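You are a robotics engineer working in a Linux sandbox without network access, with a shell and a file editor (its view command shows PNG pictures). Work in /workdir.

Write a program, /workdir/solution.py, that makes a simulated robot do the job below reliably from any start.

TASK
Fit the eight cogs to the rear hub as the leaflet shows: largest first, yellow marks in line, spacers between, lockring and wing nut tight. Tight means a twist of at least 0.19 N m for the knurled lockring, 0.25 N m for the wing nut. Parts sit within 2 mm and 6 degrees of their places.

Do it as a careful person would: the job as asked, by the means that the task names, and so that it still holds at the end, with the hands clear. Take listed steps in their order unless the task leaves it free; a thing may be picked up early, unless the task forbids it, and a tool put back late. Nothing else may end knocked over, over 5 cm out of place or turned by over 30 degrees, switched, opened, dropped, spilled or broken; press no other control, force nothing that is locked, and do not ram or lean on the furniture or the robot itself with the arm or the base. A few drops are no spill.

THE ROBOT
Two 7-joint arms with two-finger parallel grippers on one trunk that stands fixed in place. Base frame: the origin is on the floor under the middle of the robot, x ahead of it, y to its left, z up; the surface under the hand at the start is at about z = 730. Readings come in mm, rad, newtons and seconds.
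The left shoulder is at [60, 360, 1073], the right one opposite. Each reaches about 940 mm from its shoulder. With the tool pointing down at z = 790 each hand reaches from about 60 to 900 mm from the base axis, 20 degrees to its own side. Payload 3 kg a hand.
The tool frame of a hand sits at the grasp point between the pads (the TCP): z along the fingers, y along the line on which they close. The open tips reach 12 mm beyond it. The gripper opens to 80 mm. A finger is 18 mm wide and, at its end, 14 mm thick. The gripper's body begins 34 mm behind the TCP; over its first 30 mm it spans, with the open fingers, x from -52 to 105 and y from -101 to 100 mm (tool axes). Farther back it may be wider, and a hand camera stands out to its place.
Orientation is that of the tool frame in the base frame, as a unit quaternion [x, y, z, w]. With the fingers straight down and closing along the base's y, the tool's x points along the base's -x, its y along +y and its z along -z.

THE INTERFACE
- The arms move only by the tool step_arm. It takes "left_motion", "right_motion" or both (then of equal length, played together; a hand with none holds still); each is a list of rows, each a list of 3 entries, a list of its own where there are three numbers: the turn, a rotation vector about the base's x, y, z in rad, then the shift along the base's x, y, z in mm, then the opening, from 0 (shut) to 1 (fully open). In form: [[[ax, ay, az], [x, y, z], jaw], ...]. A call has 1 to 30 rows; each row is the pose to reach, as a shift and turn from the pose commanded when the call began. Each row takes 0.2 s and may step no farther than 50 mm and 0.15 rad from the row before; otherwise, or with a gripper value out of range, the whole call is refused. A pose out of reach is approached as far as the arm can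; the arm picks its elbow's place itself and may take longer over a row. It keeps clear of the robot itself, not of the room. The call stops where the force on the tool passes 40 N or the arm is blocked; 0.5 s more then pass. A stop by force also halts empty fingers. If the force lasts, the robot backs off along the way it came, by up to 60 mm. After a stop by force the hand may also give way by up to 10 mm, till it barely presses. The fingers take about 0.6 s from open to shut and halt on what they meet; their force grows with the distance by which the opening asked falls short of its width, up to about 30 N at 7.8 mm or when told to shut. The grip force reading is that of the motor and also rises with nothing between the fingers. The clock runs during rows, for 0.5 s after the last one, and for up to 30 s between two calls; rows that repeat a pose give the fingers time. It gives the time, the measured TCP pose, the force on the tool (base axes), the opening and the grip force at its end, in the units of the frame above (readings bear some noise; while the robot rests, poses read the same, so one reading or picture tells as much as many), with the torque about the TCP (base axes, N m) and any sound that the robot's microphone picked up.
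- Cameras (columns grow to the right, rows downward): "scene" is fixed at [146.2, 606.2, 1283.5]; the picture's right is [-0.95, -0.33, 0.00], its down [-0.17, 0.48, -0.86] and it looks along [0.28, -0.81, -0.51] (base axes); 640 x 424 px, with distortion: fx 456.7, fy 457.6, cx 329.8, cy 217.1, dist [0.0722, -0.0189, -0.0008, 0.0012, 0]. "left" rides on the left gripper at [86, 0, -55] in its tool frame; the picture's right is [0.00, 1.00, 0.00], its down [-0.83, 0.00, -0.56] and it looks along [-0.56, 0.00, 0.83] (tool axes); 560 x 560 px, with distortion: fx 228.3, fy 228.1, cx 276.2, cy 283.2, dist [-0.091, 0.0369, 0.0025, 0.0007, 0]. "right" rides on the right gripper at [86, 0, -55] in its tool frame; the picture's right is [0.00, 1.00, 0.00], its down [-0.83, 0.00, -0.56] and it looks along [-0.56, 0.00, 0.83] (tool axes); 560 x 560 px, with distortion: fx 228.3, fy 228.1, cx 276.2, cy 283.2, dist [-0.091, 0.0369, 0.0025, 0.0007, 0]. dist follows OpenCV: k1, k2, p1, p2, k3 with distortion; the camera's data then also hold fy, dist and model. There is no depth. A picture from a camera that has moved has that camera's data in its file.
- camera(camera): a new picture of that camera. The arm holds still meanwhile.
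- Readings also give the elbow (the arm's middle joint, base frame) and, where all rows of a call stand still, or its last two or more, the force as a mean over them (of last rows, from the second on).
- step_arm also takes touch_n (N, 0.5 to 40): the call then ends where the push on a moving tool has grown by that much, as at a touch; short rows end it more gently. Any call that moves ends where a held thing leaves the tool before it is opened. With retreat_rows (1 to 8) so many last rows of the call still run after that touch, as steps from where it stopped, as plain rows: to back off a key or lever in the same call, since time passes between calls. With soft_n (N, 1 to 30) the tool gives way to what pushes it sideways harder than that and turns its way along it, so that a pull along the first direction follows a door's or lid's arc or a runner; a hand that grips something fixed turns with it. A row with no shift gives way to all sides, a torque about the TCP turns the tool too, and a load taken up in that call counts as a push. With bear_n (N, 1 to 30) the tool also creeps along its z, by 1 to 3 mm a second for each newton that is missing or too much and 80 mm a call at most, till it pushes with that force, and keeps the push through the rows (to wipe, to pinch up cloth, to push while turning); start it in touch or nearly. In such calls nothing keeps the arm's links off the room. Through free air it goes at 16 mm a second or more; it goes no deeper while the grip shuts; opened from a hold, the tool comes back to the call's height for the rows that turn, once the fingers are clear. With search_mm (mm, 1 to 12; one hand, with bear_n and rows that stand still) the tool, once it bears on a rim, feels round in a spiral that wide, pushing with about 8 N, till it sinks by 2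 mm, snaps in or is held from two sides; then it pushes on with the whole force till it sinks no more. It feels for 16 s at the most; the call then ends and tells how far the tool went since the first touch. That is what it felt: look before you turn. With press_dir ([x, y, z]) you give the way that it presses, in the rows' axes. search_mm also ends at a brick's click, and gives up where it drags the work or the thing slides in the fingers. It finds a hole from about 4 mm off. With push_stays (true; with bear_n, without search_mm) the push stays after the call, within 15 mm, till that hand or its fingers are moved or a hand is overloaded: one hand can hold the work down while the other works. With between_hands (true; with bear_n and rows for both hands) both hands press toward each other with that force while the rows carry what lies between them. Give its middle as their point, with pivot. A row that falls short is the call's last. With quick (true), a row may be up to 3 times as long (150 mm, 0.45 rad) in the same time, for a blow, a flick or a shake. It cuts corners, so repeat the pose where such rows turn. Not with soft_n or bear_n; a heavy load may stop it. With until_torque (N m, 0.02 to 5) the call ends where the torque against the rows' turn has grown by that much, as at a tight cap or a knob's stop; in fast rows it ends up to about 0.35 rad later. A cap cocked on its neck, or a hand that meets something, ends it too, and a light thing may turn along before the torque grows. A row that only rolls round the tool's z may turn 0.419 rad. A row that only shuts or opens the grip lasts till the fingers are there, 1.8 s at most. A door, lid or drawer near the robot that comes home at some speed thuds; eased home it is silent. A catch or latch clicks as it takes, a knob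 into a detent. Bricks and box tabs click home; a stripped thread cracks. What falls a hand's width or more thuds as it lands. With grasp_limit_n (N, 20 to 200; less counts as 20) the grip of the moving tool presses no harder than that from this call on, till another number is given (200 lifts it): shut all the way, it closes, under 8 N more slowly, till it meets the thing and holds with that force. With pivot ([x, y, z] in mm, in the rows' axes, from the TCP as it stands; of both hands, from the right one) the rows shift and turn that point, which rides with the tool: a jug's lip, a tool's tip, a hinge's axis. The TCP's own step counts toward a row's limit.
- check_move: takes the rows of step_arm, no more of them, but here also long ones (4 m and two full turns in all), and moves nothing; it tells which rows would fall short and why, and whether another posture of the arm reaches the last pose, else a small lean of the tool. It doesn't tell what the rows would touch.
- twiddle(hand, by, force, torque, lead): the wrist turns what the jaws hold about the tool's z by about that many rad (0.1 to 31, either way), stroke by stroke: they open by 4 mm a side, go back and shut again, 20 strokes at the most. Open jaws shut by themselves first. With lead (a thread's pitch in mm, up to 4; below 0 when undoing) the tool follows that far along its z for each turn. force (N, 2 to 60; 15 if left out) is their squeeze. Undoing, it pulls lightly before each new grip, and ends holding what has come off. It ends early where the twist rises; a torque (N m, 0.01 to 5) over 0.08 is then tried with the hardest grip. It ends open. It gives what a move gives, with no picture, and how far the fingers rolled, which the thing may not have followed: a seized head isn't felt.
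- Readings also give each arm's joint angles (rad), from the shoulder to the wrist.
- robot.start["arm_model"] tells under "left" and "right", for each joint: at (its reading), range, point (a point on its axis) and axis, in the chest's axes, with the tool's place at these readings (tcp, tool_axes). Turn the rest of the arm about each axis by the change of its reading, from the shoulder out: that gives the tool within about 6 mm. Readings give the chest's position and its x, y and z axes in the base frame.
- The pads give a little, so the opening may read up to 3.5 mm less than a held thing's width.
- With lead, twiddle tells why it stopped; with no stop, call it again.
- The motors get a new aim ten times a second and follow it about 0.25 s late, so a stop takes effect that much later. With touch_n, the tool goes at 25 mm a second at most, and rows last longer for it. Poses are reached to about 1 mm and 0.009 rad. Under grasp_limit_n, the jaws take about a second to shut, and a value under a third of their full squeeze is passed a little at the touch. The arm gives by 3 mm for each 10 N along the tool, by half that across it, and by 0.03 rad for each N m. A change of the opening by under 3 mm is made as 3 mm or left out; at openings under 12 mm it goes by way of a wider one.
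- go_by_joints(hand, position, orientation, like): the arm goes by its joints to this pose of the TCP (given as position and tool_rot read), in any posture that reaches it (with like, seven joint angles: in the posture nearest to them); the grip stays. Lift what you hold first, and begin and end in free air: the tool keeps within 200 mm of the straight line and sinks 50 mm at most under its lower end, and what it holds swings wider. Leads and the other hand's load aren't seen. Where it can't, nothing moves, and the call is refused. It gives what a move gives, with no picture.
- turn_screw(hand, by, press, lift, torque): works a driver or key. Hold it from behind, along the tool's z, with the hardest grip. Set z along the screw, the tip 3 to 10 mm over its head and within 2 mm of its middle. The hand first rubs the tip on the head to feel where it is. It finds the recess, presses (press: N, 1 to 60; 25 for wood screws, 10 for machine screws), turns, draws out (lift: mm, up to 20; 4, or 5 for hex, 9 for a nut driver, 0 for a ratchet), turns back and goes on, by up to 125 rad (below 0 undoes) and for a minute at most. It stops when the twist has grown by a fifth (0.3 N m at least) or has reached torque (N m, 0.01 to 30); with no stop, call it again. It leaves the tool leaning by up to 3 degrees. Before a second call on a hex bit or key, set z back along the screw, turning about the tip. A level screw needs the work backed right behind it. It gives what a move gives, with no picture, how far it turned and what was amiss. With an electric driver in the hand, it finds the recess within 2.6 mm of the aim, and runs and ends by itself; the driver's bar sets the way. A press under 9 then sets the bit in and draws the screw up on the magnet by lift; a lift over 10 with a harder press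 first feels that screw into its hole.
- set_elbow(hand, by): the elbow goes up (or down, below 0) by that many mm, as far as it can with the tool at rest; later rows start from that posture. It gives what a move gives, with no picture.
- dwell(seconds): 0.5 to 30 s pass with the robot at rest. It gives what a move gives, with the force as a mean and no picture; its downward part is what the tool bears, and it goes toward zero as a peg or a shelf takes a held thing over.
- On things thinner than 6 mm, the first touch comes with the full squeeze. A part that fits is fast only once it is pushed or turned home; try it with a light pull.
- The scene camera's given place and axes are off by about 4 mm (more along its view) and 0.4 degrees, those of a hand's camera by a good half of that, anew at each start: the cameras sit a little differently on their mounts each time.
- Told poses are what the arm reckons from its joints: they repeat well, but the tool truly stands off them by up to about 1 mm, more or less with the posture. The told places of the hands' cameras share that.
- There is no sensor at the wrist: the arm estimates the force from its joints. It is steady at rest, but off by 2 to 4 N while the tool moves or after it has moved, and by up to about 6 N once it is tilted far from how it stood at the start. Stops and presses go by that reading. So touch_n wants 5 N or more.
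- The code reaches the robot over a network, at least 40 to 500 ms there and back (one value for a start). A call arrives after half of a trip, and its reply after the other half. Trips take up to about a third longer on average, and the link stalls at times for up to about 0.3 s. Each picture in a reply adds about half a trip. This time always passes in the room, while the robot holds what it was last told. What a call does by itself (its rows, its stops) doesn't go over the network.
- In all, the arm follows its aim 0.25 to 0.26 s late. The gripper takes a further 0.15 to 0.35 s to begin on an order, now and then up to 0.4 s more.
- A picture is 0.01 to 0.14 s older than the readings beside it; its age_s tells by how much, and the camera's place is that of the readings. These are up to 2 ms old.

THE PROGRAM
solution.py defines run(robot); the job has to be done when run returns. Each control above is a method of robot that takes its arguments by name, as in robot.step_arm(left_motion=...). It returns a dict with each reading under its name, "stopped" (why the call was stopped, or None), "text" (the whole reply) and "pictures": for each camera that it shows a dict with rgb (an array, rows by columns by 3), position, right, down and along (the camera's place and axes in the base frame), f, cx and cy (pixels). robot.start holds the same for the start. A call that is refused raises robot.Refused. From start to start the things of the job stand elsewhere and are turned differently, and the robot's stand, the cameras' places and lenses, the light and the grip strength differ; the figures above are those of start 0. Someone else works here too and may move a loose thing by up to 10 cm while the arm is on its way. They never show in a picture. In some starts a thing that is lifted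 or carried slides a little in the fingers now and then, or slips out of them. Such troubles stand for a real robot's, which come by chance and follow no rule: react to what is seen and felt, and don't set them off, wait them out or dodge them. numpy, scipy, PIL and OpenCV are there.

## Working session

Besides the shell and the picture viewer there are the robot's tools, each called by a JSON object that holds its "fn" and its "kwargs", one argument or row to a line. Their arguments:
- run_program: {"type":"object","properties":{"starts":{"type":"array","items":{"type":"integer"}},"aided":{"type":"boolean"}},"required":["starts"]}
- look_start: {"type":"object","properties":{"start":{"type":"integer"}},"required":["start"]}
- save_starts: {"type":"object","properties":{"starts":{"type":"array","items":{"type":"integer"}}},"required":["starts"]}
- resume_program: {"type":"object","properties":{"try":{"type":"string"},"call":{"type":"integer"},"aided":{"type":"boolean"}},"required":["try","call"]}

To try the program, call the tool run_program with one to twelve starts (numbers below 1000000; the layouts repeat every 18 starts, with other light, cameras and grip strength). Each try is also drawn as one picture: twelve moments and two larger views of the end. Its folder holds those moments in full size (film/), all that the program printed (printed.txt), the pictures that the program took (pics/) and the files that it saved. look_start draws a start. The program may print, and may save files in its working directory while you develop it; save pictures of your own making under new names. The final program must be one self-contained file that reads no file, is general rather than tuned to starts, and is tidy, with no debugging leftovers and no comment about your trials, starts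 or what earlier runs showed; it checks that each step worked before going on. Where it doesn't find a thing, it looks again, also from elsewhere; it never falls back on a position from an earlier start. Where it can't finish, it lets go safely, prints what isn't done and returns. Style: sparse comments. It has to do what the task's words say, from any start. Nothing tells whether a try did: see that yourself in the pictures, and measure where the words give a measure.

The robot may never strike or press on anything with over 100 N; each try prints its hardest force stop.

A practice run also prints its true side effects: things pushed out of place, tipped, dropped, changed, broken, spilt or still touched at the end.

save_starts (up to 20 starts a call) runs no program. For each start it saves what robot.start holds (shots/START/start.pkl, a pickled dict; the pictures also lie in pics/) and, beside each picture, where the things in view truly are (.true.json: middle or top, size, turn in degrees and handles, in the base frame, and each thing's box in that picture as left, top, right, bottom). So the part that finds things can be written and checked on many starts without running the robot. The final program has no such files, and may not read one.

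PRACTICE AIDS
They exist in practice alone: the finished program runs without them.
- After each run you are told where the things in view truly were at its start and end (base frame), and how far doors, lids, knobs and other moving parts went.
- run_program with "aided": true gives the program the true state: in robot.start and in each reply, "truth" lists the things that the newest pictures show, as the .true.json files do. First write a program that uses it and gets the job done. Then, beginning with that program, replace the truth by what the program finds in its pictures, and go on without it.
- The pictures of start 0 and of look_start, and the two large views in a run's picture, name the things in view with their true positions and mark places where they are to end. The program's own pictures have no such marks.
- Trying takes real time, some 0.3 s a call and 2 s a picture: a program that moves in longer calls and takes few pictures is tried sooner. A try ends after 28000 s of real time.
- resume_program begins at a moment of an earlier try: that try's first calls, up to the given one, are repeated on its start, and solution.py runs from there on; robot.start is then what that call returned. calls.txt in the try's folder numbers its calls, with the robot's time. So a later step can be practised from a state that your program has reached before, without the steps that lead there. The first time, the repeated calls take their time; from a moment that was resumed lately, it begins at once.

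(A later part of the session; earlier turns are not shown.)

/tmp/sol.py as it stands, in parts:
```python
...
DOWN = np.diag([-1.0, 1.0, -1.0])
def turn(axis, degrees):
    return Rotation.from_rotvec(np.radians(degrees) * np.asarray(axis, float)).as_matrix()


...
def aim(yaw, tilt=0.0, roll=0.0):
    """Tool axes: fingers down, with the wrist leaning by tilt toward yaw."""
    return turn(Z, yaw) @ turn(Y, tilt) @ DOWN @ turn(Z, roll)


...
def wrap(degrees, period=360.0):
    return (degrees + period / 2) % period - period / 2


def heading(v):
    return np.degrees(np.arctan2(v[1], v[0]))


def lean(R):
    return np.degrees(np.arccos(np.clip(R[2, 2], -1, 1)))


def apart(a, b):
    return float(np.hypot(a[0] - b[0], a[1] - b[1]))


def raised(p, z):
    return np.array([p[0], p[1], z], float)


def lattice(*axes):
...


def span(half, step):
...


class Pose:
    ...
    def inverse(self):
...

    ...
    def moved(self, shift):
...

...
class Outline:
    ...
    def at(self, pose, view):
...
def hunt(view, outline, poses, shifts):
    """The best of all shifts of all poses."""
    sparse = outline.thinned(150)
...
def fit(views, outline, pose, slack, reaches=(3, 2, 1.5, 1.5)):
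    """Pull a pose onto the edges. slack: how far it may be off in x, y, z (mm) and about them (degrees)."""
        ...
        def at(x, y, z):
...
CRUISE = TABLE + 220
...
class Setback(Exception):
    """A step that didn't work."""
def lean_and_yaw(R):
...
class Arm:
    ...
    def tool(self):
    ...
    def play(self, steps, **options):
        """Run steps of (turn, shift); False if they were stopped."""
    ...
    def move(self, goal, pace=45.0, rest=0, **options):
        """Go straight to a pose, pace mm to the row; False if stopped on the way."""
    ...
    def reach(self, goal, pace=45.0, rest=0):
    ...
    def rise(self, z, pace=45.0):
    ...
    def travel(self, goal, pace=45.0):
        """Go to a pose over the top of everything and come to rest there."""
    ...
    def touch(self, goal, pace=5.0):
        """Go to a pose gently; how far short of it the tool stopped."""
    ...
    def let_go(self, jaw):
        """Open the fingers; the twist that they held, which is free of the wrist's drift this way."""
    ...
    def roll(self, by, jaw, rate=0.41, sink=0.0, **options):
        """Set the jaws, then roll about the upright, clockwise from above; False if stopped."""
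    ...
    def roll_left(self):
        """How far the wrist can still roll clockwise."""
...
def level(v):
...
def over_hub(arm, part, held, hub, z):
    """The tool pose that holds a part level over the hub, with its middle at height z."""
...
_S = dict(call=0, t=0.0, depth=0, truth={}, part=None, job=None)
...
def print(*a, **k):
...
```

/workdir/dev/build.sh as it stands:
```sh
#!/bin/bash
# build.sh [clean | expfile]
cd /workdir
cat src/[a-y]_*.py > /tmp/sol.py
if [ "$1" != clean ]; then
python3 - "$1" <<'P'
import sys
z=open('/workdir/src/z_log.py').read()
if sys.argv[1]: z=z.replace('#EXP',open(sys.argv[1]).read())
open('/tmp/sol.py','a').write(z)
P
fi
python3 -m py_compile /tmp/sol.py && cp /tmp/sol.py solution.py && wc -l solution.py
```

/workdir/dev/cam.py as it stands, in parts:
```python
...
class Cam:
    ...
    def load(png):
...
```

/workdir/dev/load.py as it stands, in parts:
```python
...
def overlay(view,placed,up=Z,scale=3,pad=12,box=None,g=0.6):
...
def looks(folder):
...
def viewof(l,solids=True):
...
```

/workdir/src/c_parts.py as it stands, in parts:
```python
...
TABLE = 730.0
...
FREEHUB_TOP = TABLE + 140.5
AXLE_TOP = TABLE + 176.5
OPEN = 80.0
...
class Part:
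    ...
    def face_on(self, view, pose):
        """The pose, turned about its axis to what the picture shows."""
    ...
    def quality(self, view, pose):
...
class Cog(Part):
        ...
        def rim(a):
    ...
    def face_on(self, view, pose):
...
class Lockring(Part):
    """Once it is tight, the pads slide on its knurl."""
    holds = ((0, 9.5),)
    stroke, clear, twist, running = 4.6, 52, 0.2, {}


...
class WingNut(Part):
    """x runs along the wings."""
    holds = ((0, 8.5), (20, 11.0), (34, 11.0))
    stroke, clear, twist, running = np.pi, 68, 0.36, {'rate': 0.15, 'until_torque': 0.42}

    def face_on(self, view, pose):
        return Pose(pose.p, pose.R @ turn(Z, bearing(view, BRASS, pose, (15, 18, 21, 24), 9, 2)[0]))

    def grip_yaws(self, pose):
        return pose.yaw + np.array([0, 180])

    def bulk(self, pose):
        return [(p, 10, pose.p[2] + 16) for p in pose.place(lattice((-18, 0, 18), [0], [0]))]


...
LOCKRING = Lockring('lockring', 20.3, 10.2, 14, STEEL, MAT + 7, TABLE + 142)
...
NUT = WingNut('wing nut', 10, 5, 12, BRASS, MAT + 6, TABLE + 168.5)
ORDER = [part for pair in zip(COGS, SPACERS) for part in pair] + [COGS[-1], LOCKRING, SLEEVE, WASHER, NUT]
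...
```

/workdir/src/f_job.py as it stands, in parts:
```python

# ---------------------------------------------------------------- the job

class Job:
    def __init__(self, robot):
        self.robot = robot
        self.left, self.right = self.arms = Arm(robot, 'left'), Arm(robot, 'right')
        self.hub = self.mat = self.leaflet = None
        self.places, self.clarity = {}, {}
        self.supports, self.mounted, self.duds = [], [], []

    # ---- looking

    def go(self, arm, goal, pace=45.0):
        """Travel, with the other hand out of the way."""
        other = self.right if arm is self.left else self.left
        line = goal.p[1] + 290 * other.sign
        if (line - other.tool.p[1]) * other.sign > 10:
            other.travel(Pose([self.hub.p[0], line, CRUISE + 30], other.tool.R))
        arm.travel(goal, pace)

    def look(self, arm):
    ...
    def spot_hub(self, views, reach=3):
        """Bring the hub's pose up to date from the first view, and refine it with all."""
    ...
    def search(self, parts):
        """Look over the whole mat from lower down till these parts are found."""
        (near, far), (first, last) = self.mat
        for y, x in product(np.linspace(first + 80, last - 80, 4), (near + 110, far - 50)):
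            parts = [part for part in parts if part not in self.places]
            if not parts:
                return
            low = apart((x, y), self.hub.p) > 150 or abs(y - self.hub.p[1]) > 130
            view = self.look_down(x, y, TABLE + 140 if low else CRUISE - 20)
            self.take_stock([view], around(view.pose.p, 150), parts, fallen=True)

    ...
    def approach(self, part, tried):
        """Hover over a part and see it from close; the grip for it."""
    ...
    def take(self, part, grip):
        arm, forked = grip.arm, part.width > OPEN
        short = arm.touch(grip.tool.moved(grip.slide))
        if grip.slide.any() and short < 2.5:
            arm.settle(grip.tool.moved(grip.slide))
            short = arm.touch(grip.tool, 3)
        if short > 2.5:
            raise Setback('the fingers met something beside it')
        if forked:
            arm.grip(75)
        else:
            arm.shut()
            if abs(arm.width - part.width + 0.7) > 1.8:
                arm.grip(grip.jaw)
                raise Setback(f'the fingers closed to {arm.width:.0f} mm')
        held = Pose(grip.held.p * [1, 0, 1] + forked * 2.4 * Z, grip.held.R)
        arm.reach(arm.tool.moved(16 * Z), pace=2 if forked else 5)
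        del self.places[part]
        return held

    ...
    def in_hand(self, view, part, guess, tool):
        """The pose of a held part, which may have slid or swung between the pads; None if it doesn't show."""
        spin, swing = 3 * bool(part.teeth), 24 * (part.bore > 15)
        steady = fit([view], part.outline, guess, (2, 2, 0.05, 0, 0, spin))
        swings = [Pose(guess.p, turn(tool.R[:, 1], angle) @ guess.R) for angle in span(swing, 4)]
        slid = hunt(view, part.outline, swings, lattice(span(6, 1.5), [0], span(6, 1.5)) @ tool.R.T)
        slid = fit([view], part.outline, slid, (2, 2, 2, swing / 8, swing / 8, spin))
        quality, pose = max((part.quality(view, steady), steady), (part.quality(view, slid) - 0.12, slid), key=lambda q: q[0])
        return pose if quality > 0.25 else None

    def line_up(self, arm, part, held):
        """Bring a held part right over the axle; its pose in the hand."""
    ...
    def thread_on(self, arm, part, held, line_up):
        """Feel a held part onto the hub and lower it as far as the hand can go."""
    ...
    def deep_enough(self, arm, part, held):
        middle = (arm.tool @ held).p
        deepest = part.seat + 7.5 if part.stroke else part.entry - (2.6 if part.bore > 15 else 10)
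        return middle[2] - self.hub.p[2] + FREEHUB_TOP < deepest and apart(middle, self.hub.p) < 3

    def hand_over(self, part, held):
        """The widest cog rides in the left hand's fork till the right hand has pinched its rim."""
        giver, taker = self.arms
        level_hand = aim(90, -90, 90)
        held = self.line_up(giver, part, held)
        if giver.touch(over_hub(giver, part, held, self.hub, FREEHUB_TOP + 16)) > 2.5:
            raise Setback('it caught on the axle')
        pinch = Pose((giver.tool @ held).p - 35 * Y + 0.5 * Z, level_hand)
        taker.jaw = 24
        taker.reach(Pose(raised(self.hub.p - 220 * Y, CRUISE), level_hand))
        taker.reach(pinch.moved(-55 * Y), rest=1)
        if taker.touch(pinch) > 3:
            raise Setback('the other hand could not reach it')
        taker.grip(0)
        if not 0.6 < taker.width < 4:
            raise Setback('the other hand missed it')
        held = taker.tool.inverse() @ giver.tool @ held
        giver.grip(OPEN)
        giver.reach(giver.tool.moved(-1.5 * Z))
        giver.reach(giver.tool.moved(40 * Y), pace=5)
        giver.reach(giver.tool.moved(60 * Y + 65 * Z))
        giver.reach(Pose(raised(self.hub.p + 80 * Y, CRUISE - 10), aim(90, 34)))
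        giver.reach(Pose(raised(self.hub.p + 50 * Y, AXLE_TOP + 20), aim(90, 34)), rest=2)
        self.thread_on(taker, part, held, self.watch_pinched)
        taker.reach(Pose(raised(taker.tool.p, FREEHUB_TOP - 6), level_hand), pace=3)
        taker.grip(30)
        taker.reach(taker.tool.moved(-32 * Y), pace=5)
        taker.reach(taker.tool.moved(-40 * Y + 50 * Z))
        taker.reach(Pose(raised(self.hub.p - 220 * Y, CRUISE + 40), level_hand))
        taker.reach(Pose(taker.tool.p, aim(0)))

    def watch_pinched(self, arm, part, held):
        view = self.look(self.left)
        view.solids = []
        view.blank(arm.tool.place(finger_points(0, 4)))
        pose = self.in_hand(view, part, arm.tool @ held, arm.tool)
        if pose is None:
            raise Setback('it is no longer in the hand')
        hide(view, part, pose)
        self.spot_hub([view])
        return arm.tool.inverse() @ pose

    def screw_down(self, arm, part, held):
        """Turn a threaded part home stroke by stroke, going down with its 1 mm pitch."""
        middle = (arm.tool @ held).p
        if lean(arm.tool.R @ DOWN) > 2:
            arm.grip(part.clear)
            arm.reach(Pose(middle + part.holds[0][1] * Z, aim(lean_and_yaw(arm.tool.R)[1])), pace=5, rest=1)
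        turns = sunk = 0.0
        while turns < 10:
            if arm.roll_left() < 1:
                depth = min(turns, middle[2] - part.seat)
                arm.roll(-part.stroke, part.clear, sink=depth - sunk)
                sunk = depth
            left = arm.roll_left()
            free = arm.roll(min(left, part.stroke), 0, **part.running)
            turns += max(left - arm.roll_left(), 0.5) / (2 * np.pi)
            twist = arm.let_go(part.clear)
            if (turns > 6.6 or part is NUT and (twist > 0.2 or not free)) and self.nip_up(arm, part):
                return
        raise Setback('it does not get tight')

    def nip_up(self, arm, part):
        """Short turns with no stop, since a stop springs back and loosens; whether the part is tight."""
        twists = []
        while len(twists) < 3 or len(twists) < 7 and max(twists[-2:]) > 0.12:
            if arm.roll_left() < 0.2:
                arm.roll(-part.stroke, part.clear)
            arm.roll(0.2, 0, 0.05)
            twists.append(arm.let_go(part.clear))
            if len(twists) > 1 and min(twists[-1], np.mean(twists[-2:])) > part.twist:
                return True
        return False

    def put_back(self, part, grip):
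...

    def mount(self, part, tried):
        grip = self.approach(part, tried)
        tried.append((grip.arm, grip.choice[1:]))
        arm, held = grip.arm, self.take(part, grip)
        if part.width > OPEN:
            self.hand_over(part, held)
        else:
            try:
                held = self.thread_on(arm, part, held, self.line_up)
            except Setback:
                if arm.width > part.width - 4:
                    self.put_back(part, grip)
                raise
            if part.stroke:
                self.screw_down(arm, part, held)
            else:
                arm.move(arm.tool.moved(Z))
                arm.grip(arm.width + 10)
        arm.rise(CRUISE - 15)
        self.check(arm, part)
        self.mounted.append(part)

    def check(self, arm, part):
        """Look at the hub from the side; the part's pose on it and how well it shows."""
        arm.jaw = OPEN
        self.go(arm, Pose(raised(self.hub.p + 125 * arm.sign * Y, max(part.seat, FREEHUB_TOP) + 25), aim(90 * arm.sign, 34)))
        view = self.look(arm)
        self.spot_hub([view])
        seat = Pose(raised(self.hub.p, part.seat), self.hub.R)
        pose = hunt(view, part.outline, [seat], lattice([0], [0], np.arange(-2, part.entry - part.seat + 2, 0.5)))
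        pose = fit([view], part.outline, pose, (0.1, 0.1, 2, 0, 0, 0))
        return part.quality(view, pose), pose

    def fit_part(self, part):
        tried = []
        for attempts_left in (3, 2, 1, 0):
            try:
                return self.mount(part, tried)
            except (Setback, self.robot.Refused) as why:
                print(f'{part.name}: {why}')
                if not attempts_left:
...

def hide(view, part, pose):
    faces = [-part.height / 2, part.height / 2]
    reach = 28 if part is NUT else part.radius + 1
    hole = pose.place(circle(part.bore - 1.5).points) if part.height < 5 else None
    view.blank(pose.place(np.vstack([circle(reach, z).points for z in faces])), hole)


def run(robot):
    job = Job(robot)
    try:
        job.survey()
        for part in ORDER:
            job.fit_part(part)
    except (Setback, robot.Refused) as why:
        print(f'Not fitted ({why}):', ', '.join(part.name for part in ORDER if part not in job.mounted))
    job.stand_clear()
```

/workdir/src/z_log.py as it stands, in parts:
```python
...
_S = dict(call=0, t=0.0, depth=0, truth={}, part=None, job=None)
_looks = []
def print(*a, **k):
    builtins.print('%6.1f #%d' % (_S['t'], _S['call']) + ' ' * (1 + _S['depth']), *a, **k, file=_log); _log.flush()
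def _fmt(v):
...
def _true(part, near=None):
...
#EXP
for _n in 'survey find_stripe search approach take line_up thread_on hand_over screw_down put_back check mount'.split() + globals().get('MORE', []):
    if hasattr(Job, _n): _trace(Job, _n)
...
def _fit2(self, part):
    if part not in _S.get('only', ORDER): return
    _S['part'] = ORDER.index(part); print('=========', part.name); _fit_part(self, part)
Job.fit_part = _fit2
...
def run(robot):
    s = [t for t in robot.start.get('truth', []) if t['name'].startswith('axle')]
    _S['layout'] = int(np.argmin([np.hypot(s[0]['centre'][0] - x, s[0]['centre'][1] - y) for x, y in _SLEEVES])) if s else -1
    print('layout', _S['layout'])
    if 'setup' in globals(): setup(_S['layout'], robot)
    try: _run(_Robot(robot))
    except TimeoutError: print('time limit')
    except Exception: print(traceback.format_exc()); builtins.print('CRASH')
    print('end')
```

```bash
cd /workdir && cp -r src /tmp/src_026 && python3 - <<'E'
import re
p='src/f_job.py'; s=open(p).read()
def rep(a,b):
    global s
    assert s.count(a)==1,(s.count(a),a)
    s=s.replace(a,b)
rep("""        self.hub = self.mat = self.leaflet = None
""","""        self.busy = self.right
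        self.hub = self.mat = self.leaflet = None
""")
rep("""        other = self.right if arm is self.left else self.left
        line = goal.p[1] + 290 * other.sign
        if (line - other.tool.p[1]) * other.sign > 10:
            other.travel(Pose([self.hub.p[0], line, CRUISE + 30], other.tool.R))
        arm.travel(goal, pace)
""","""        self.busy, other = arm, self.other(arm)
        aside = goal.p[1] + 290 * other.sign
        if (aside - other.tool.p[1]) * other.sign > 10:
            other.travel(Pose([self.hub.p[0], aside, CRUISE + 30], other.tool.R))
        arm.travel(goal, pace)
""")
rep("""    # ---- looking
""","""    def other(self, arm):
        return self.right if arm is self.left else self.left

    # ---- looking
""")
rep('''        """Look over the whole mat from lower down till these parts are found."""
        (near, far), (first, last) = self.mat
        for y, x in product(np.linspace(first + 80, last - 80, 4), (near + 110, far - 50)):
''','''        """Look over the whole mat from lower down, beginning near the busy hand, till these parts are found."""
        (near, far), (first, last) = self.mat
        stations = lattice((near + 110, far - 50), np.linspace(first + 80, last - 80, 4))
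        for x, y in sorted(stations, key=lambda station: apart(station, self.busy.tool.p + 40 * X)):
''')
rep("""            if abs(arm.width - part.width + 0.7) > 1.8:
                arm.grip(grip.jaw)
                raise Setback(f'the fingers closed to {arm.width:.0f} mm')
""","""            if abs(arm.width - part.width + 0.7) > 1.8:
                arm.grip(grip.jaw)
                raise Setback('the fingers did not close on it')
""")
rep("""        arm.reach(arm.tool.moved(16 * Z), pace=2 if forked else 5)
        del self.places[part]
""","""        arm.reach(arm.tool.moved(16 * Z), pace=2 if forked else 5)
        del self.places[part]
""")
rep("""        quality, pose = max((part.quality(view, steady), steady), (part.quality(view, slid) - 0.12, slid), key=lambda q: q[0])
        return pose if quality > 0.25 else None
""","""        doubt = 0.12 if part.radius > 15 else 0.3  # the distance of a small thing is hard to tell
        if part.quality(view, slid) - doubt > max(part.quality(view, steady), 0.12):
            return slid
        return steady if part.quality(view, steady) > 0.25 else None
""")
rep("apart(middle, self.hub.p) < 3\n","apart(middle, self.hub.p) < 8\n")
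a=s.index("    def hand_over"); b=s.index("    def watch_pinched")
s=s[:a]+'''    def hand_over(self, part, held):
        """The widest cog rides in the left hand's fork till the right hand has pinched its rim."""
        giver, taker = self.arms
        held = self.line_up(giver, part, held)
        if giver.touch(over_hub(giver, part, held, self.hub, FREEHUB_TOP + 16)) > 2.5:
            raise Setback('it caught on the axle')
        pinch = Pose((giver.tool @ held).p - 35 * Y + 0.5 * Z, SIDEWAYS)
        taker.jaw = 24
        taker.reach(Pose(raised(self.hub.p - 220 * Y, CRUISE), SIDEWAYS))
        taker.reach(pinch.moved(-55 * Y), rest=1)
        if taker.touch(pinch) < 3:
            taker.grip(0)
            if 0.6 < taker.width < 4:
                return taker.tool.inverse() @ giver.tool @ held
        self.unpinch()
        raise Setback('the other hand missed it')

    def lower_pinched(self, part, held):
        giver, taker = self.arms
        giver.grip(OPEN)
        giver.reach(giver.tool.moved(-1.5 * Z))
        giver.reach(giver.tool.moved(40 * Y), pace=5)
        giver.reach(giver.tool.moved(60 * Y + 65 * Z))
        giver.reach(Pose(raised(self.hub.p + 80 * Y, CRUISE - 10), aim(90, 34)))
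        giver.reach(Pose(raised(self.hub.p + 50 * Y, AXLE_TOP + 20), aim(90, 34)), rest=2)
        try:
            self.thread_on(taker, part, held, self.watch_pinched)
            taker.reach(Pose(raised(taker.tool.p, FREEHUB_TOP - 6), SIDEWAYS), pace=3)
        finally:
            self.unpinch()

    def unpinch(self):
        arm = self.right
        arm.grip(30)
        arm.reach(arm.tool.moved(-32 * Y), pace=5)
        arm.reach(arm.tool.moved(-40 * Y + 50 * Z))
        arm.reach(Pose(raised(self.hub.p - 220 * Y, CRUISE + 40), SIDEWAYS))
        arm.reach(Pose(arm.tool.p, aim(0)))

'''+s[b:]
a=s.index("    def screw_down"); b=s.index("    def nip_up")
s=s[:a]+'''    def screw_down(self, arm, part, held):
        """Turn a threaded part home stroke by stroke, going down with its 1 mm pitch."""
        if lean(arm.tool.R @ DOWN) > 2:
            over = (arm.tool @ held).p + part.holds[0][1] * Z
            arm.grip(part.clear)
            arm.reach(Pose(over, aim(lean_and_yaw(arm.tool.R)[1])), pace=5, rest=1)
        room = arm.tool.p[2] - part.lowest
        turns = sunk = 0.0
        while turns < 10:
            if arm.roll_left() < 1:
                if lean(arm.tool.R @ DOWN) > 0.9:
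                    arm.play([(-lean_and_yaw(arm.tool.R)[0], np.zeros(3))])
                arm.roll(-part.stroke, part.clear, sink=min(turns, room) - sunk)
                sunk = min(turns, room)
            left = arm.roll_left()
            free = arm.roll(min(left, part.stroke), 0, **part.running)
            turns += max(left - arm.roll_left(), 0.5) / (2 * np.pi)
            twist = arm.let_go(part.clear)
            if (turns > 6.6 or part is NUT and (twist > 0.2 or not free)) and self.nip_up(arm, part):
                return
        raise Setback('it does not get tight')

'''+s[b:]
a=s.index("    def mount(self"); b=s.index("def hide(")
s=s[:a]+'''    def mount(self, part, tried):
        grip = self.approach(part, tried)
        tried.append((grip.arm, grip.choice[1:]))
        arm, held, forked = grip.arm, self.take(part, grip), part.width > OPEN
        try:
            held = self.hand_over(part, held) if forked else self.thread_on(arm, part, held, self.line_up)
        except Setback:
            if forked or arm.width > part.width - 4:
                self.put_back(part, grip)
            raise
        if forked:
            self.lower_pinched(part, held)
        elif part.stroke:
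            self.screw_down(arm, part, held)
        else:
            arm.move(arm.tool.moved(Z))
            arm.grip(arm.width + 10)
        arm.rise(CRUISE - 15)

    # ---- checking

    def see_on_hub(self, arm, part):
        """Look at the hub from the side; the part's pose on it, or None."""
        arm.jaw = OPEN
        beside = raised(self.hub.p + 125 * arm.sign * Y, max(part.seat, FREEHUB_TOP) + 25)
        self.go(arm, Pose(beside, aim(90 * arm.sign, 34)))
        view = self.look(arm)
        any(self.spot_hub([view], reach) for reach in (3, 20))
        askew = 2 * (part.bore > 15)
        seat = Pose(raised(self.hub.p, part.seat), self.hub.R)
        tilts = [Pose(seat.p, turn(turn(Z, side)[:, 0], 9) @ seat.R) for side in range(0, 360, 45) if askew]
        heights = np.arange(-2, max(part.entry - part.seat, 6) + 2, 0.5)
        pose = hunt(view, part.outline, [seat] + tilts, heights[:, None] * Z)
        pose = fit([view], part.outline, pose, (0.3, 0.3, 2, askew, askew, 0))
        return pose if part.quality(view, pose) > 0.3 else None

    def tap_down(self, part, pose):
        """Press on the high side of a wide cog that hangs askew on the splines."""
        high = -level(pose.R[:, 2])
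        arm = self.left if high[1] > 0 else self.right
        spot, R = self.hub.p + 36 * high, aim(np.clip(heading(high) * arm.sign, 30, 120) * arm.sign, 34)
        arm.jaw = 0
        self.go(arm, Pose(raised(spot, pose.p[2] + 32), R))
        arm.touch(Pose(raised(spot, part.seat + 19), R))
        arm.rise(CRUISE - 15)

    def is_on(self, part):
        """Whether a part shows on the hub, from either side. A narrow one that hangs goes down under the next."""
        pose = self.see_on_hub(self.busy, part) or self.see_on_hub(self.other(self.busy), part)
        for _ in range(3):
            if pose and part.radius > 39 and 4 < pose.p[2] - part.seat < part.entry - part.seat - 2:
                self.tap_down(part, pose)
                pose = self.see_on_hub(self.busy, part) or pose
        return pose is not None and pose.p[2] < max(part.seat + 3, part.entry - 2)

    def fit_part(self, part):
        tried = []
        for _ in range(5):
            try:
                self.mount(part, tried)
                if part.stroke or self.is_on(part):
                    return
                self.search([part])
                if part not in self.places:
                    return print(f'{part.name}: put on, but not seen clearly')
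            except (Setback, self.robot.Refused) as why:
                print(f'{part.name}: {why}')
                self.free_hands()
                if part not in self.places and apart(self.busy.tool.p, self.hub.p) < 100 and self.is_on(part):
                    return
        raise Setback(f'the {part.name} kept failing')

    def free_hands(self):
        for arm in self.arms:
            arm.grip(OPEN if arm.width > 65 else arm.width + 12)
            arm.move(Pose(raised(arm.tool.p, max(arm.tool.p[2], CRUISE)), arm.tool.R), pace=15)

    def stand_clear(self):
        self.free_hands()
        for arm in self.arms:
            arm.jaw = OPEN
            arm.move(Pose([480, 300 * arm.sign - 60, CRUISE + 80], aim(0)))


'''+s[b:]
rep("""            job.fit_part(part)
""","""            job.fit_part(part)
            job.mounted.append(part)
""")
rep("""# ---------------------------------------------------------------- the job
""","""# ---------------------------------------------------------------- the job

SIDEWAYS = aim(90, -90, 90)  # the right hand, level, with one finger above the other

""")
open(p,'w').write(s)
p='src/c_parts.py'; s=open(p).read()
rep("    stroke, clear, twist, running = 4.6, 52, 0.2, {}\n","    stroke, clear, lowest, twist, running = 4.6, 52, TABLE + 153.7, 0.2, {}\n")
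rep("    stroke, clear, twist, running = np.pi, 68, 0.36, {'rate': 0.15, 'until_torque': 0.42}\n","    stroke, clear, lowest, twist, running = np.pi, 68, TABLE + 177, 0.36, {'rate': 0.15, 'until_torque': 0.42}\n")
open(p,'w').write(s)
E
grep -n "" /dev/null; dev/lg 026_start0 694 765 150 | grep -v "let_go" | awk 'NR<16 || NR>50' | cut -c1-150; dev/sm 026 | grep -o "wing nut.*"
```

```text
1362.8 #694 . r 4 322.6 -435.3 941.3 y-57.0 t20.0 w 19.2 g 29.8 F [1.8, 1.7, 0.4] Tz 0.09 q7 0.5 
1365.1 #695 . r 8 479.3 -235.3 941.4 y-89.8 t20.2 w 19.2 g 30.5 F [0.2, 2.1, 1.1] Tz -0.09 q7 1.3 
1365.1 #696 < in_hand P(479.2 -235.1 930.4 y-89.8 l0.2) q 0.54 true []
1365.1 #696 < spot_hub True P(478.4 -164.6 870.5 y178.3 l0.0) agree 0.45
1367.5 #697 . r 7 478.9 -164.6 942.1 y-89.9 t20.1 w 19.2 g 29.9 F [-0.3, 3.1, 0.8] Tz -0.33 q7 1.4 
1367.5 #698 < in_hand P(478.9 -164.3 931.1 y-90.0 l0.3) q 0.60 true []
1367.5 #698 < spot_hub True P(478.4 -164.6 870.4 y178.2 l0.0) agree 0.49
1369.5 #699 . r 4 477.5 -165.1 925.4 y-90.0 t19.6 w 19.2 g 30.0 F [1.0, 1.4, 2.2] Tz 0.19 q7 1.4 {touch_n: 8} 
1370.6 #700 . r 2 478.7 -164.9 926.2 y-90.1 t20.0 w 19.2 g 29.8 F [1.8, 2.4, 1.6] Tz 0.25 q7 1.4 
1375.5 #701 . r 3 478.5 -165.0 915.2 y-90.0 t20.2 w 19.2 g 29.8 F [2.7, 2.8, 1.0] Tz 0.16 q7 1.4 FEEL [-0.1, 0.0, 0.0], STOP 3 (right hand): it sank a
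1375.5 #701 < deep_enough True P(478.4 -164.7 904.2 y-90.0 l0.3)
1375.5 #701 > screw_down right wing nut P(-3.5 -0.1 10.4 y180.0 l160.0)
1377.7 #702 . r 3 478.5 -165.0 915.2 y-90.1 t20.2 w 68.3 g 0.1 F [1.0, 2.1, 1.7] Tz 0.15 q7 1.4 
1379.2 #703 . r 4 478.0 -165.3 912.4 y-90.2 t0.1 w 68.3 g 0.1 F [0.9, 2.3, 2.0] Tz -0.14 q7 2.0 
1381.7 #704 . r 9 478.4 -165.1 912.2 y90.2 t0.4 w 68.3 g 0.1 F [1.5, 2.2, 3.1] Tz 0.08 q7 -1.1 
1510.8 #739 . r 6 478.1 -165.0 908.3 y60.7 t0.1 w 19.2 g 30.1 F [1.4, 1.2, -0.7] Tz -0.06 q7 -0.6 
1512.9 #740 . r 3 478.1 -165.0 908.3 y60.7 t0.1 w 67.5 g 0.1 F [1.5, 1.2, -0.7] Tz -0.02 q7 -0.6 
1512.9 #740 < nip_up False
1517.8 #741 . r 18 478.2 -165.0 907.9 y-85.1 t0.2 w 19.2 g 29.9 F [-0.4, 1.5, 3.1] Tz 0.2 q7 1.9 {until_torque: 0.42} 
1519.7 #742 . r 3 478.2 -165.0 907.9 y-85.1 t0.2 w 67.5 g 0.0 F [-0.3, 1.2, 3.1] Tz 0.23 q7 1.9 
1522.2 #743 . r 9 478.0 -164.9 907.3 y95.5 t0.3 w 67.5 g 0.0 F [0.9, 2.1, 1.1] Tz -0.04 q7 -1.2 
1531.0 #744 . r 22 478.2 -164.9 906.8 y-83.7 t0.0 w 19.2 g 30.0 F [1.5, 4.0, 1.2] Tz -0.02 q7 1.9 {until_torque: 0.42} [STOP 22 (right hand): the torq
1533.1 #745 . r 3 478.2 -164.9 906.8 y-83.7 t0.0 w 67.5 g 0.0 F [1.3, 3.6, 1.2] Tz 0.08 q7 1.9 
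1533.1 #745 > nip_up right wing nut
1535.7 #746 . r 9 478.0 -165.3 906.4 y96.8 t0.1 w 67.5 g 0.0 F [1.2, 2.1, 2.5] Tz -0.15 q7 -1.2 
1538.2 #747 . r 6 478.0 -165.1 906.5 y85.1 t0.1 w 18.9 g 30.2 F [3.6, 1.3, 2.3] Tz -0.03 q7 -1.0 
1540.3 #748 . r 3 478.0 -165.1 906.5 y85.1 t0.1 w 68.3 g 0.1 F [3.5, 1.2, 2.3] Tz -0.14 q7 -1.0 
1542.8 #749 . r 6 478.0 -164.9 906.5 y73.9 t0.1 w 18.6 g 30.0 F [1.8, 1.8, 3.1] Tz -0.06 q7 -0.8 
1544.9 #750 . r 3 478.0 -164.9 906.5 y73.6 t0.1 w 68.0 g 0.0 F [2.1, 1.5, 2.0] Tz -0.18 q7 -0.8 
1547.6 #751 . r 6 478.0 -164.9 906.5 y62.3 t0.2 w 18.9 g 30.2 F [1.8, 2.5, 1.8] Tz 0.21 q7 -0.6 
1549.5 #752 . r 3 478.1 -164.9 906.5 y62.3 t0.2 w 68.3 g 0.1 F [1.9, 2.5, 1.8] Tz 0.06 q7 -0.6 
1552.2 #753 . r 6 478.1 -164.9 906.5 y51.1 t0.1 w 19.2 g 29.8 F [0.9, 1.0, 2.9] Tz 0.05 q7 -0.4 
1554.3 #754 . r 3 478.1 -164.9 906.5 y50.7 t0.1 w 68.3 g 0.0 F [0.1, 1.5, 2.6] Tz -0.22 q7 -0.4 
1557.2 #755 . r 6 478.1 -164.9 906.5 y39.8 t0.1 w 19.2 g 30.1 F [1.8, 0.8, 3.1] Tz 0.41 q7 -0.2 
1559.7 #756 . r 3 478.1 -164.9 906.5 y39.2 t0.1 w 68.3 g 0.0 F [2.1, 1.7, 3.4] Tz -0.04 q7 -0.2 
1562.0 #757 . r 6 478.1 -164.9 906.5 y29.1 t0.1 w 19.2 g 30.2 F [1.3, -0.7, 2.9] Tz 0.77 q7 -0.1 
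1563.9 #758 . r 3 478.1 -164.9 906.5 y27.8 t0.1 w 67.8 g 0.1 F [0.9, -0.1, 3.0] Tz 0.03 q7 -0.0 
1563.9 #758 < nip_up True
1563.9 #758 < screw_down None
1564.8 #759 . r 1 478.3 -165.2 935.1 y27.8 t0.1 w 67.8 g 0.0 F [2.8, 2.3, 1.5] Tz -0.31 q7 -0.1 
1568.7 #760 . r 16 478.7 -289.5 950.3 y-89.8 t34.1 w 79.9 g 0.1 F [0.0, 1.9, 1.7] Tz 0.08 q7 1.0 
1570.0 #761 . r 3 478.0 -289.2 922.9 y-90.0 t34.1 w 79.9 g 0.1 F [2.4, 0.7, -0.1] Tz 0.28 q7 0.9 
1570.0 #762 < spot_hub True P(478.4 -164.9 870.5 y178.1 l0.0) agree 0.29
1570.0 #762 CHECK wing nut 0.60 dz -0.7 []
1570.0 #762 < check [0.60,P(478.4 -164.9 897.8 y178.1 l0.0)]
1573.5 #763 . l 12 480.1 240.7 1030.2 y-0.2 t0.2 w 79.9 g 0.0 F [0.4, 1.1, 0.4] Tz -0.02 q7 0.2 
1574.7 #764 . r 2 477.9 -289.7 980.5 y-90.0 t34.1 w 79.9 g 0.2 F [1.0, 1.3, 2.3] Tz -0.08 q7 1.0 
1578.0 #765 . r 13 480.7 -360.2 1029.7 y-0.2 t0.2 w 79.9 g 0.1 F [1.9, 2.6, 1.2] Tz -0.05 q7 0.0 
1578.0 #765 end
wing nut:.60/-0.7 tw .12 .15 .27 .45 .74 n21 END 1578.0s
wing nut:.14/-0.4 tw -.08 -.05 -.05 .59 .91 n15 END 1664.5s
```

```bash
cd /workdir && python3 - <<'E'
p='src/f_job.py'; s=open(p).read()
def rep(a,b):
    global s
    assert s.count(a)==1,(s.count(a),a)
    s=s.replace(a,b)
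a=s.index("    def is_on(self"); b=s.index("    def free_hands")
s=s[:a]+'''    def screw_further(self, part, pose):
        arm, tool = self.busy, Pose(pose.p + part.holds[0][1] * Z, aim(wrap(pose.yaw, 180)))
        arm.jaw = part.clear
        self.go(arm, Pose(raised(tool.p, CRUISE), tool.R))
        arm.touch(tool)
        self.screw_down(arm, part, tool.inverse() @ pose)
        arm.rise(CRUISE - 15)

    def is_on(self, part):
        """Whether a part shows on the hub, after some help if it sits too high."""
        for help_left in (2, 1, 0):
            pose = self.see_on_hub(self.busy, part) or self.see_on_hub(self.other(self.busy), part)
            if pose is None or pose.p[2] < part.seat + 3.5:
                return pose is not None
            if help_left and part.stroke:
                self.screw_further(part, pose)
            elif help_left and part.radius > 39:
                self.tap_down(part, pose)
            else:  # what merely hangs on the splines goes down under the next part
                return not part.stroke and pose.p[2] < part.entry - 2

    def fit_part(self, part):
        tried = []
        for _ in range(5):
            try:
                self.mount(part, tried)
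                if self.is_on(part) or part is NUT:
                    return
                self.search([part])
                if part not in self.places:
                    return print(f'{part.name}: put on, but not seen clearly')
            except (Setback, self.robot.Refused) as why:
                print(f'{part.name}: {why}')
                self.free_hands()
                if part not in self.places and apart(self.busy.tool.p, self.hub.p) < 100 and self.is_on(part):
                    return
        raise Setback(f'the {part.name} kept failing')

'''+s[b:]
rep("""        return pose if part.quality(view, pose) > 0.3 else None

    def tap_down""","""        return part.face_on(view, pose) if part.quality(view, pose) > 0.3 else None

    def tap_down""")
open(p,'w').write(s)
p='src/z_log.py'; s=open(p).read()
rep("put_back check mount'","put_back see_on_hub is_on tap_down screw_further lower_pinched mount'")
rep("print('=========', part.name)","print('=========', part.name, 'real %.0f' % (time.time() - _T0))")
rep("_looks = []\n","_looks = []\n_T0 = time.time()\n")
rep("    print('end')","    print('real %.0f' % (time.time() - _T0)); print('end')")
open(p,'w').write(s)
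E
cat > dev/exp4.py <<'E'
MORE = ['nip_up']
_chk = Job.see_on_hub
def _chk2(self, arm, part):
    q = [0]; f = part.quality
    part.quality = lambda v, p: q.append((f(v, p), p)) or q[-1][0]
    try: r = _chk(self, arm, part)
    finally: del part.quality
    print('CHECK', part.name, '%.2f dz %.1f' % (q[-1][0], q[-1][1].p[2] - part.seat), _true(part, q[-1][1].p)); return r
Job.see_on_hub = _chk2
E
cat dev/exp3.py; python3 - <<'E'
exec(open('/workdir/dev/load.py').read())
L=looks('026_start9'); l=L[774]; v=viewof(l)
im=overlay(v,NUT.outline.at(Pose(raised(l['hubpose'].p,NUT.seat)),v),box=160,scale=4)
L=looks('026_start0'); l=L[762]; v=viewof(l)
im2=overlay(v,NUT.outline.at(Pose(raised(l['hubpose'].p,NUT.seat)),v),box=160,scale=4)
cv2.imwrite('/tmp/a.png',np.hstack([im,im2])[:,:,::-1])
E
```

```text
def setup(n, robot):
    _S['limit'] = 560
    _S['only'] = {9: [LOCKRING], 10: [LOCKRING], 2: [LOCKRING]}.get(n, ORDER[16:])
def _probe(arm, part, tag):
    arm.robot.camera(camera=arm.side)
    print('PROBE', tag, 'yaw %.1f Tz %.2f w %.1f' % (lean_and_yaw(arm.tool.R)[1], arm.reading('wrist_torque')[2], arm.width), arm.reading('ft_force'), _true(part), [t[1] for t in _true(SLEEVE)])
def _roll(arm, by, jaw, rate=0.41, dz=0.0, **o):
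    arm.jaw = jaw
    return arm.play([(-by * t * Z, dz * t * Z) for t in np.linspace(0, 1, min(int(abs(by) / rate) + 2, 29))], **o)
def _screw(self, arm, part, held):
    middle = (arm.tool @ held).p
    rise, wide = part.holds[0][1], 68 if part is NUT else 52
    z = middle[2] + rise
    if lean(arm.tool.R @ DOWN) > 2:
        arm.grip(wide)
        arm.reach(Pose(raised(middle, z), aim(lean_and_yaw(arm.tool.R)[1])), pace=5, rest=1)
    total = 0
    for k in range(18 if part is NUT else 9):
        if arm.roll_left() < 1:
            low = max(middle[2] - total / 2 / np.pi, part.seat) + rise
            _roll(arm, -np.pi if part is NUT else arm.roll_left() - part.stroke, wide, dz=low - z); z = low
        left = arm.roll_left()
        ok = _roll(arm, min(left, part.stroke), 0, 0.15 if part is NUT else 0.41, **({'until_torque': 0.3} if part is NUT else {}))
        total += left - arm.roll_left()
        _probe(arm, part, 'stroke %.1f' % total)
        arm.grip(wide); _probe(arm, part, 'open')
        if not ok and total > 25: break
    if arm.roll_left() < 1.5: _roll(arm, -np.pi, wide)
    arm.grip(0); _probe(arm, part, 'shut')
    for k in range(9):
        _roll(arm, 0.05, 0, 0.03); _probe(arm, part, 'fwd')
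    arm.grip(wide); _probe(arm, part, 'open')
    arm.grip(0); _probe(arm, part, 'shut')
    for k in range(9):
        _roll(arm, -0.04, 0, 0.03); _probe(arm, part, 'back')
    arm.grip(wide); _probe(arm, part, 'open')
    for k in range(2):
        _roll(arm, 0.4, 0, 0.06); _probe(arm, part, 'slow')
        arm.grip(wide); _probe(arm, part, 'open')
    if part is LOCKRING:
        arm.reply = self.robot.twiddle(hand=arm.side, by=4, lead=1, force=30, torque=0.3); print(arm.reply['text'][-400:]); _probe(arm, part, 'twiddled')
    arm.jaw = wide
Job.screw_down = _screw
```

View /tmp/a.png

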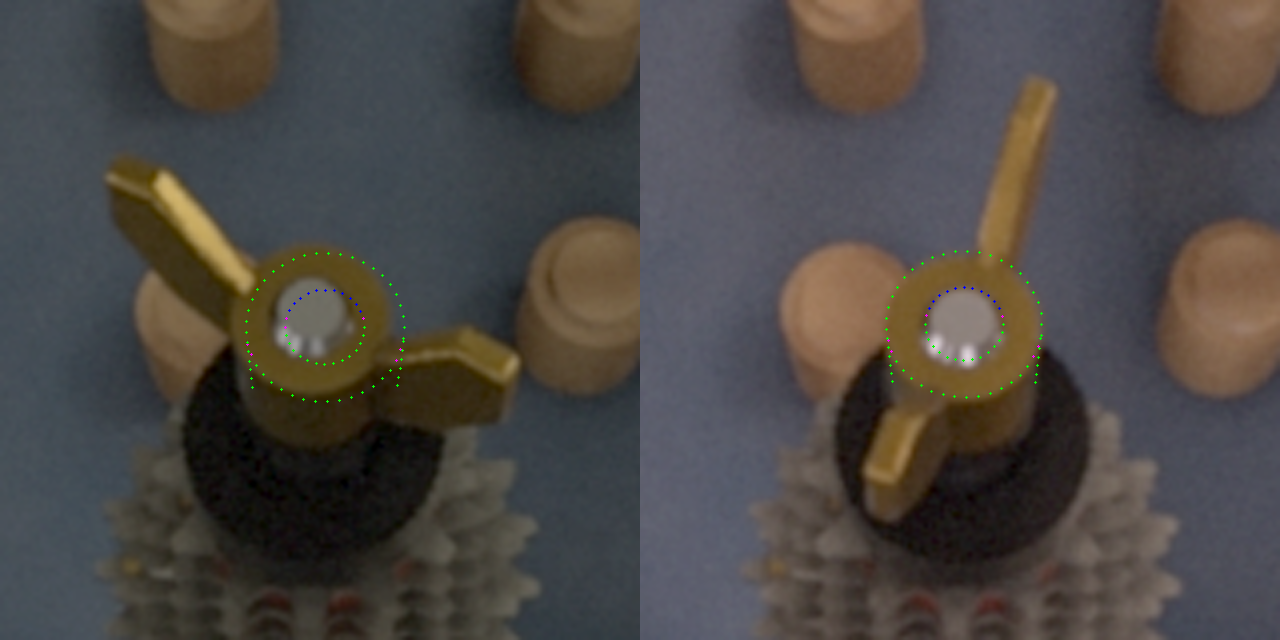

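```bash
cd /workdir && python3 - <<'E'
p='src/f_job.py'; s=open(p).read()
def rep(a,b):
    global s
    assert s.count(a)==1,(s.count(a),a)
    s=s.replace(a,b)
rep("heights[:, None] * Z)","lattice(span(1.5, 1.5), [0], heights))")
rep("(0.3, 0.3, 2, askew, askew, 0)","(1, 0.3, 2, askew, askew, 0)")
open(p,'w').write(s)
E
cat dev/exp4.py > dev/exp5.py; cat >> dev/exp5.py <<'E'
def setup(n, robot):
    _S['limit'] = 330
    _S['only'] = {1: [LOCKRING], 2: [LOCKRING], 5: ORDER[16:], 8: ORDER[16:]}.get(n, ORDER[:3])
_sd = Job.screw_down
def _sd2(self, arm, part, held):
    if _S['layout'] in (1, 5) and not _S.get('dropped'):
        _S['dropped'] = 1; arm.grip(part.clear)
    else: _sd(self, arm, part, held)
Job.screw_down = _sd2
class _Only(list):
    def append(self, part):
        if part in _S['only']: list.append(self, part)
_i0 = Job.__init__
def _i1(self, robot): _i0(self, robot); self.mounted = _Only()
Job.__init__ = _i1
E
dev/build.sh dev/exp5.py
```

```text
1528 solution.py
```

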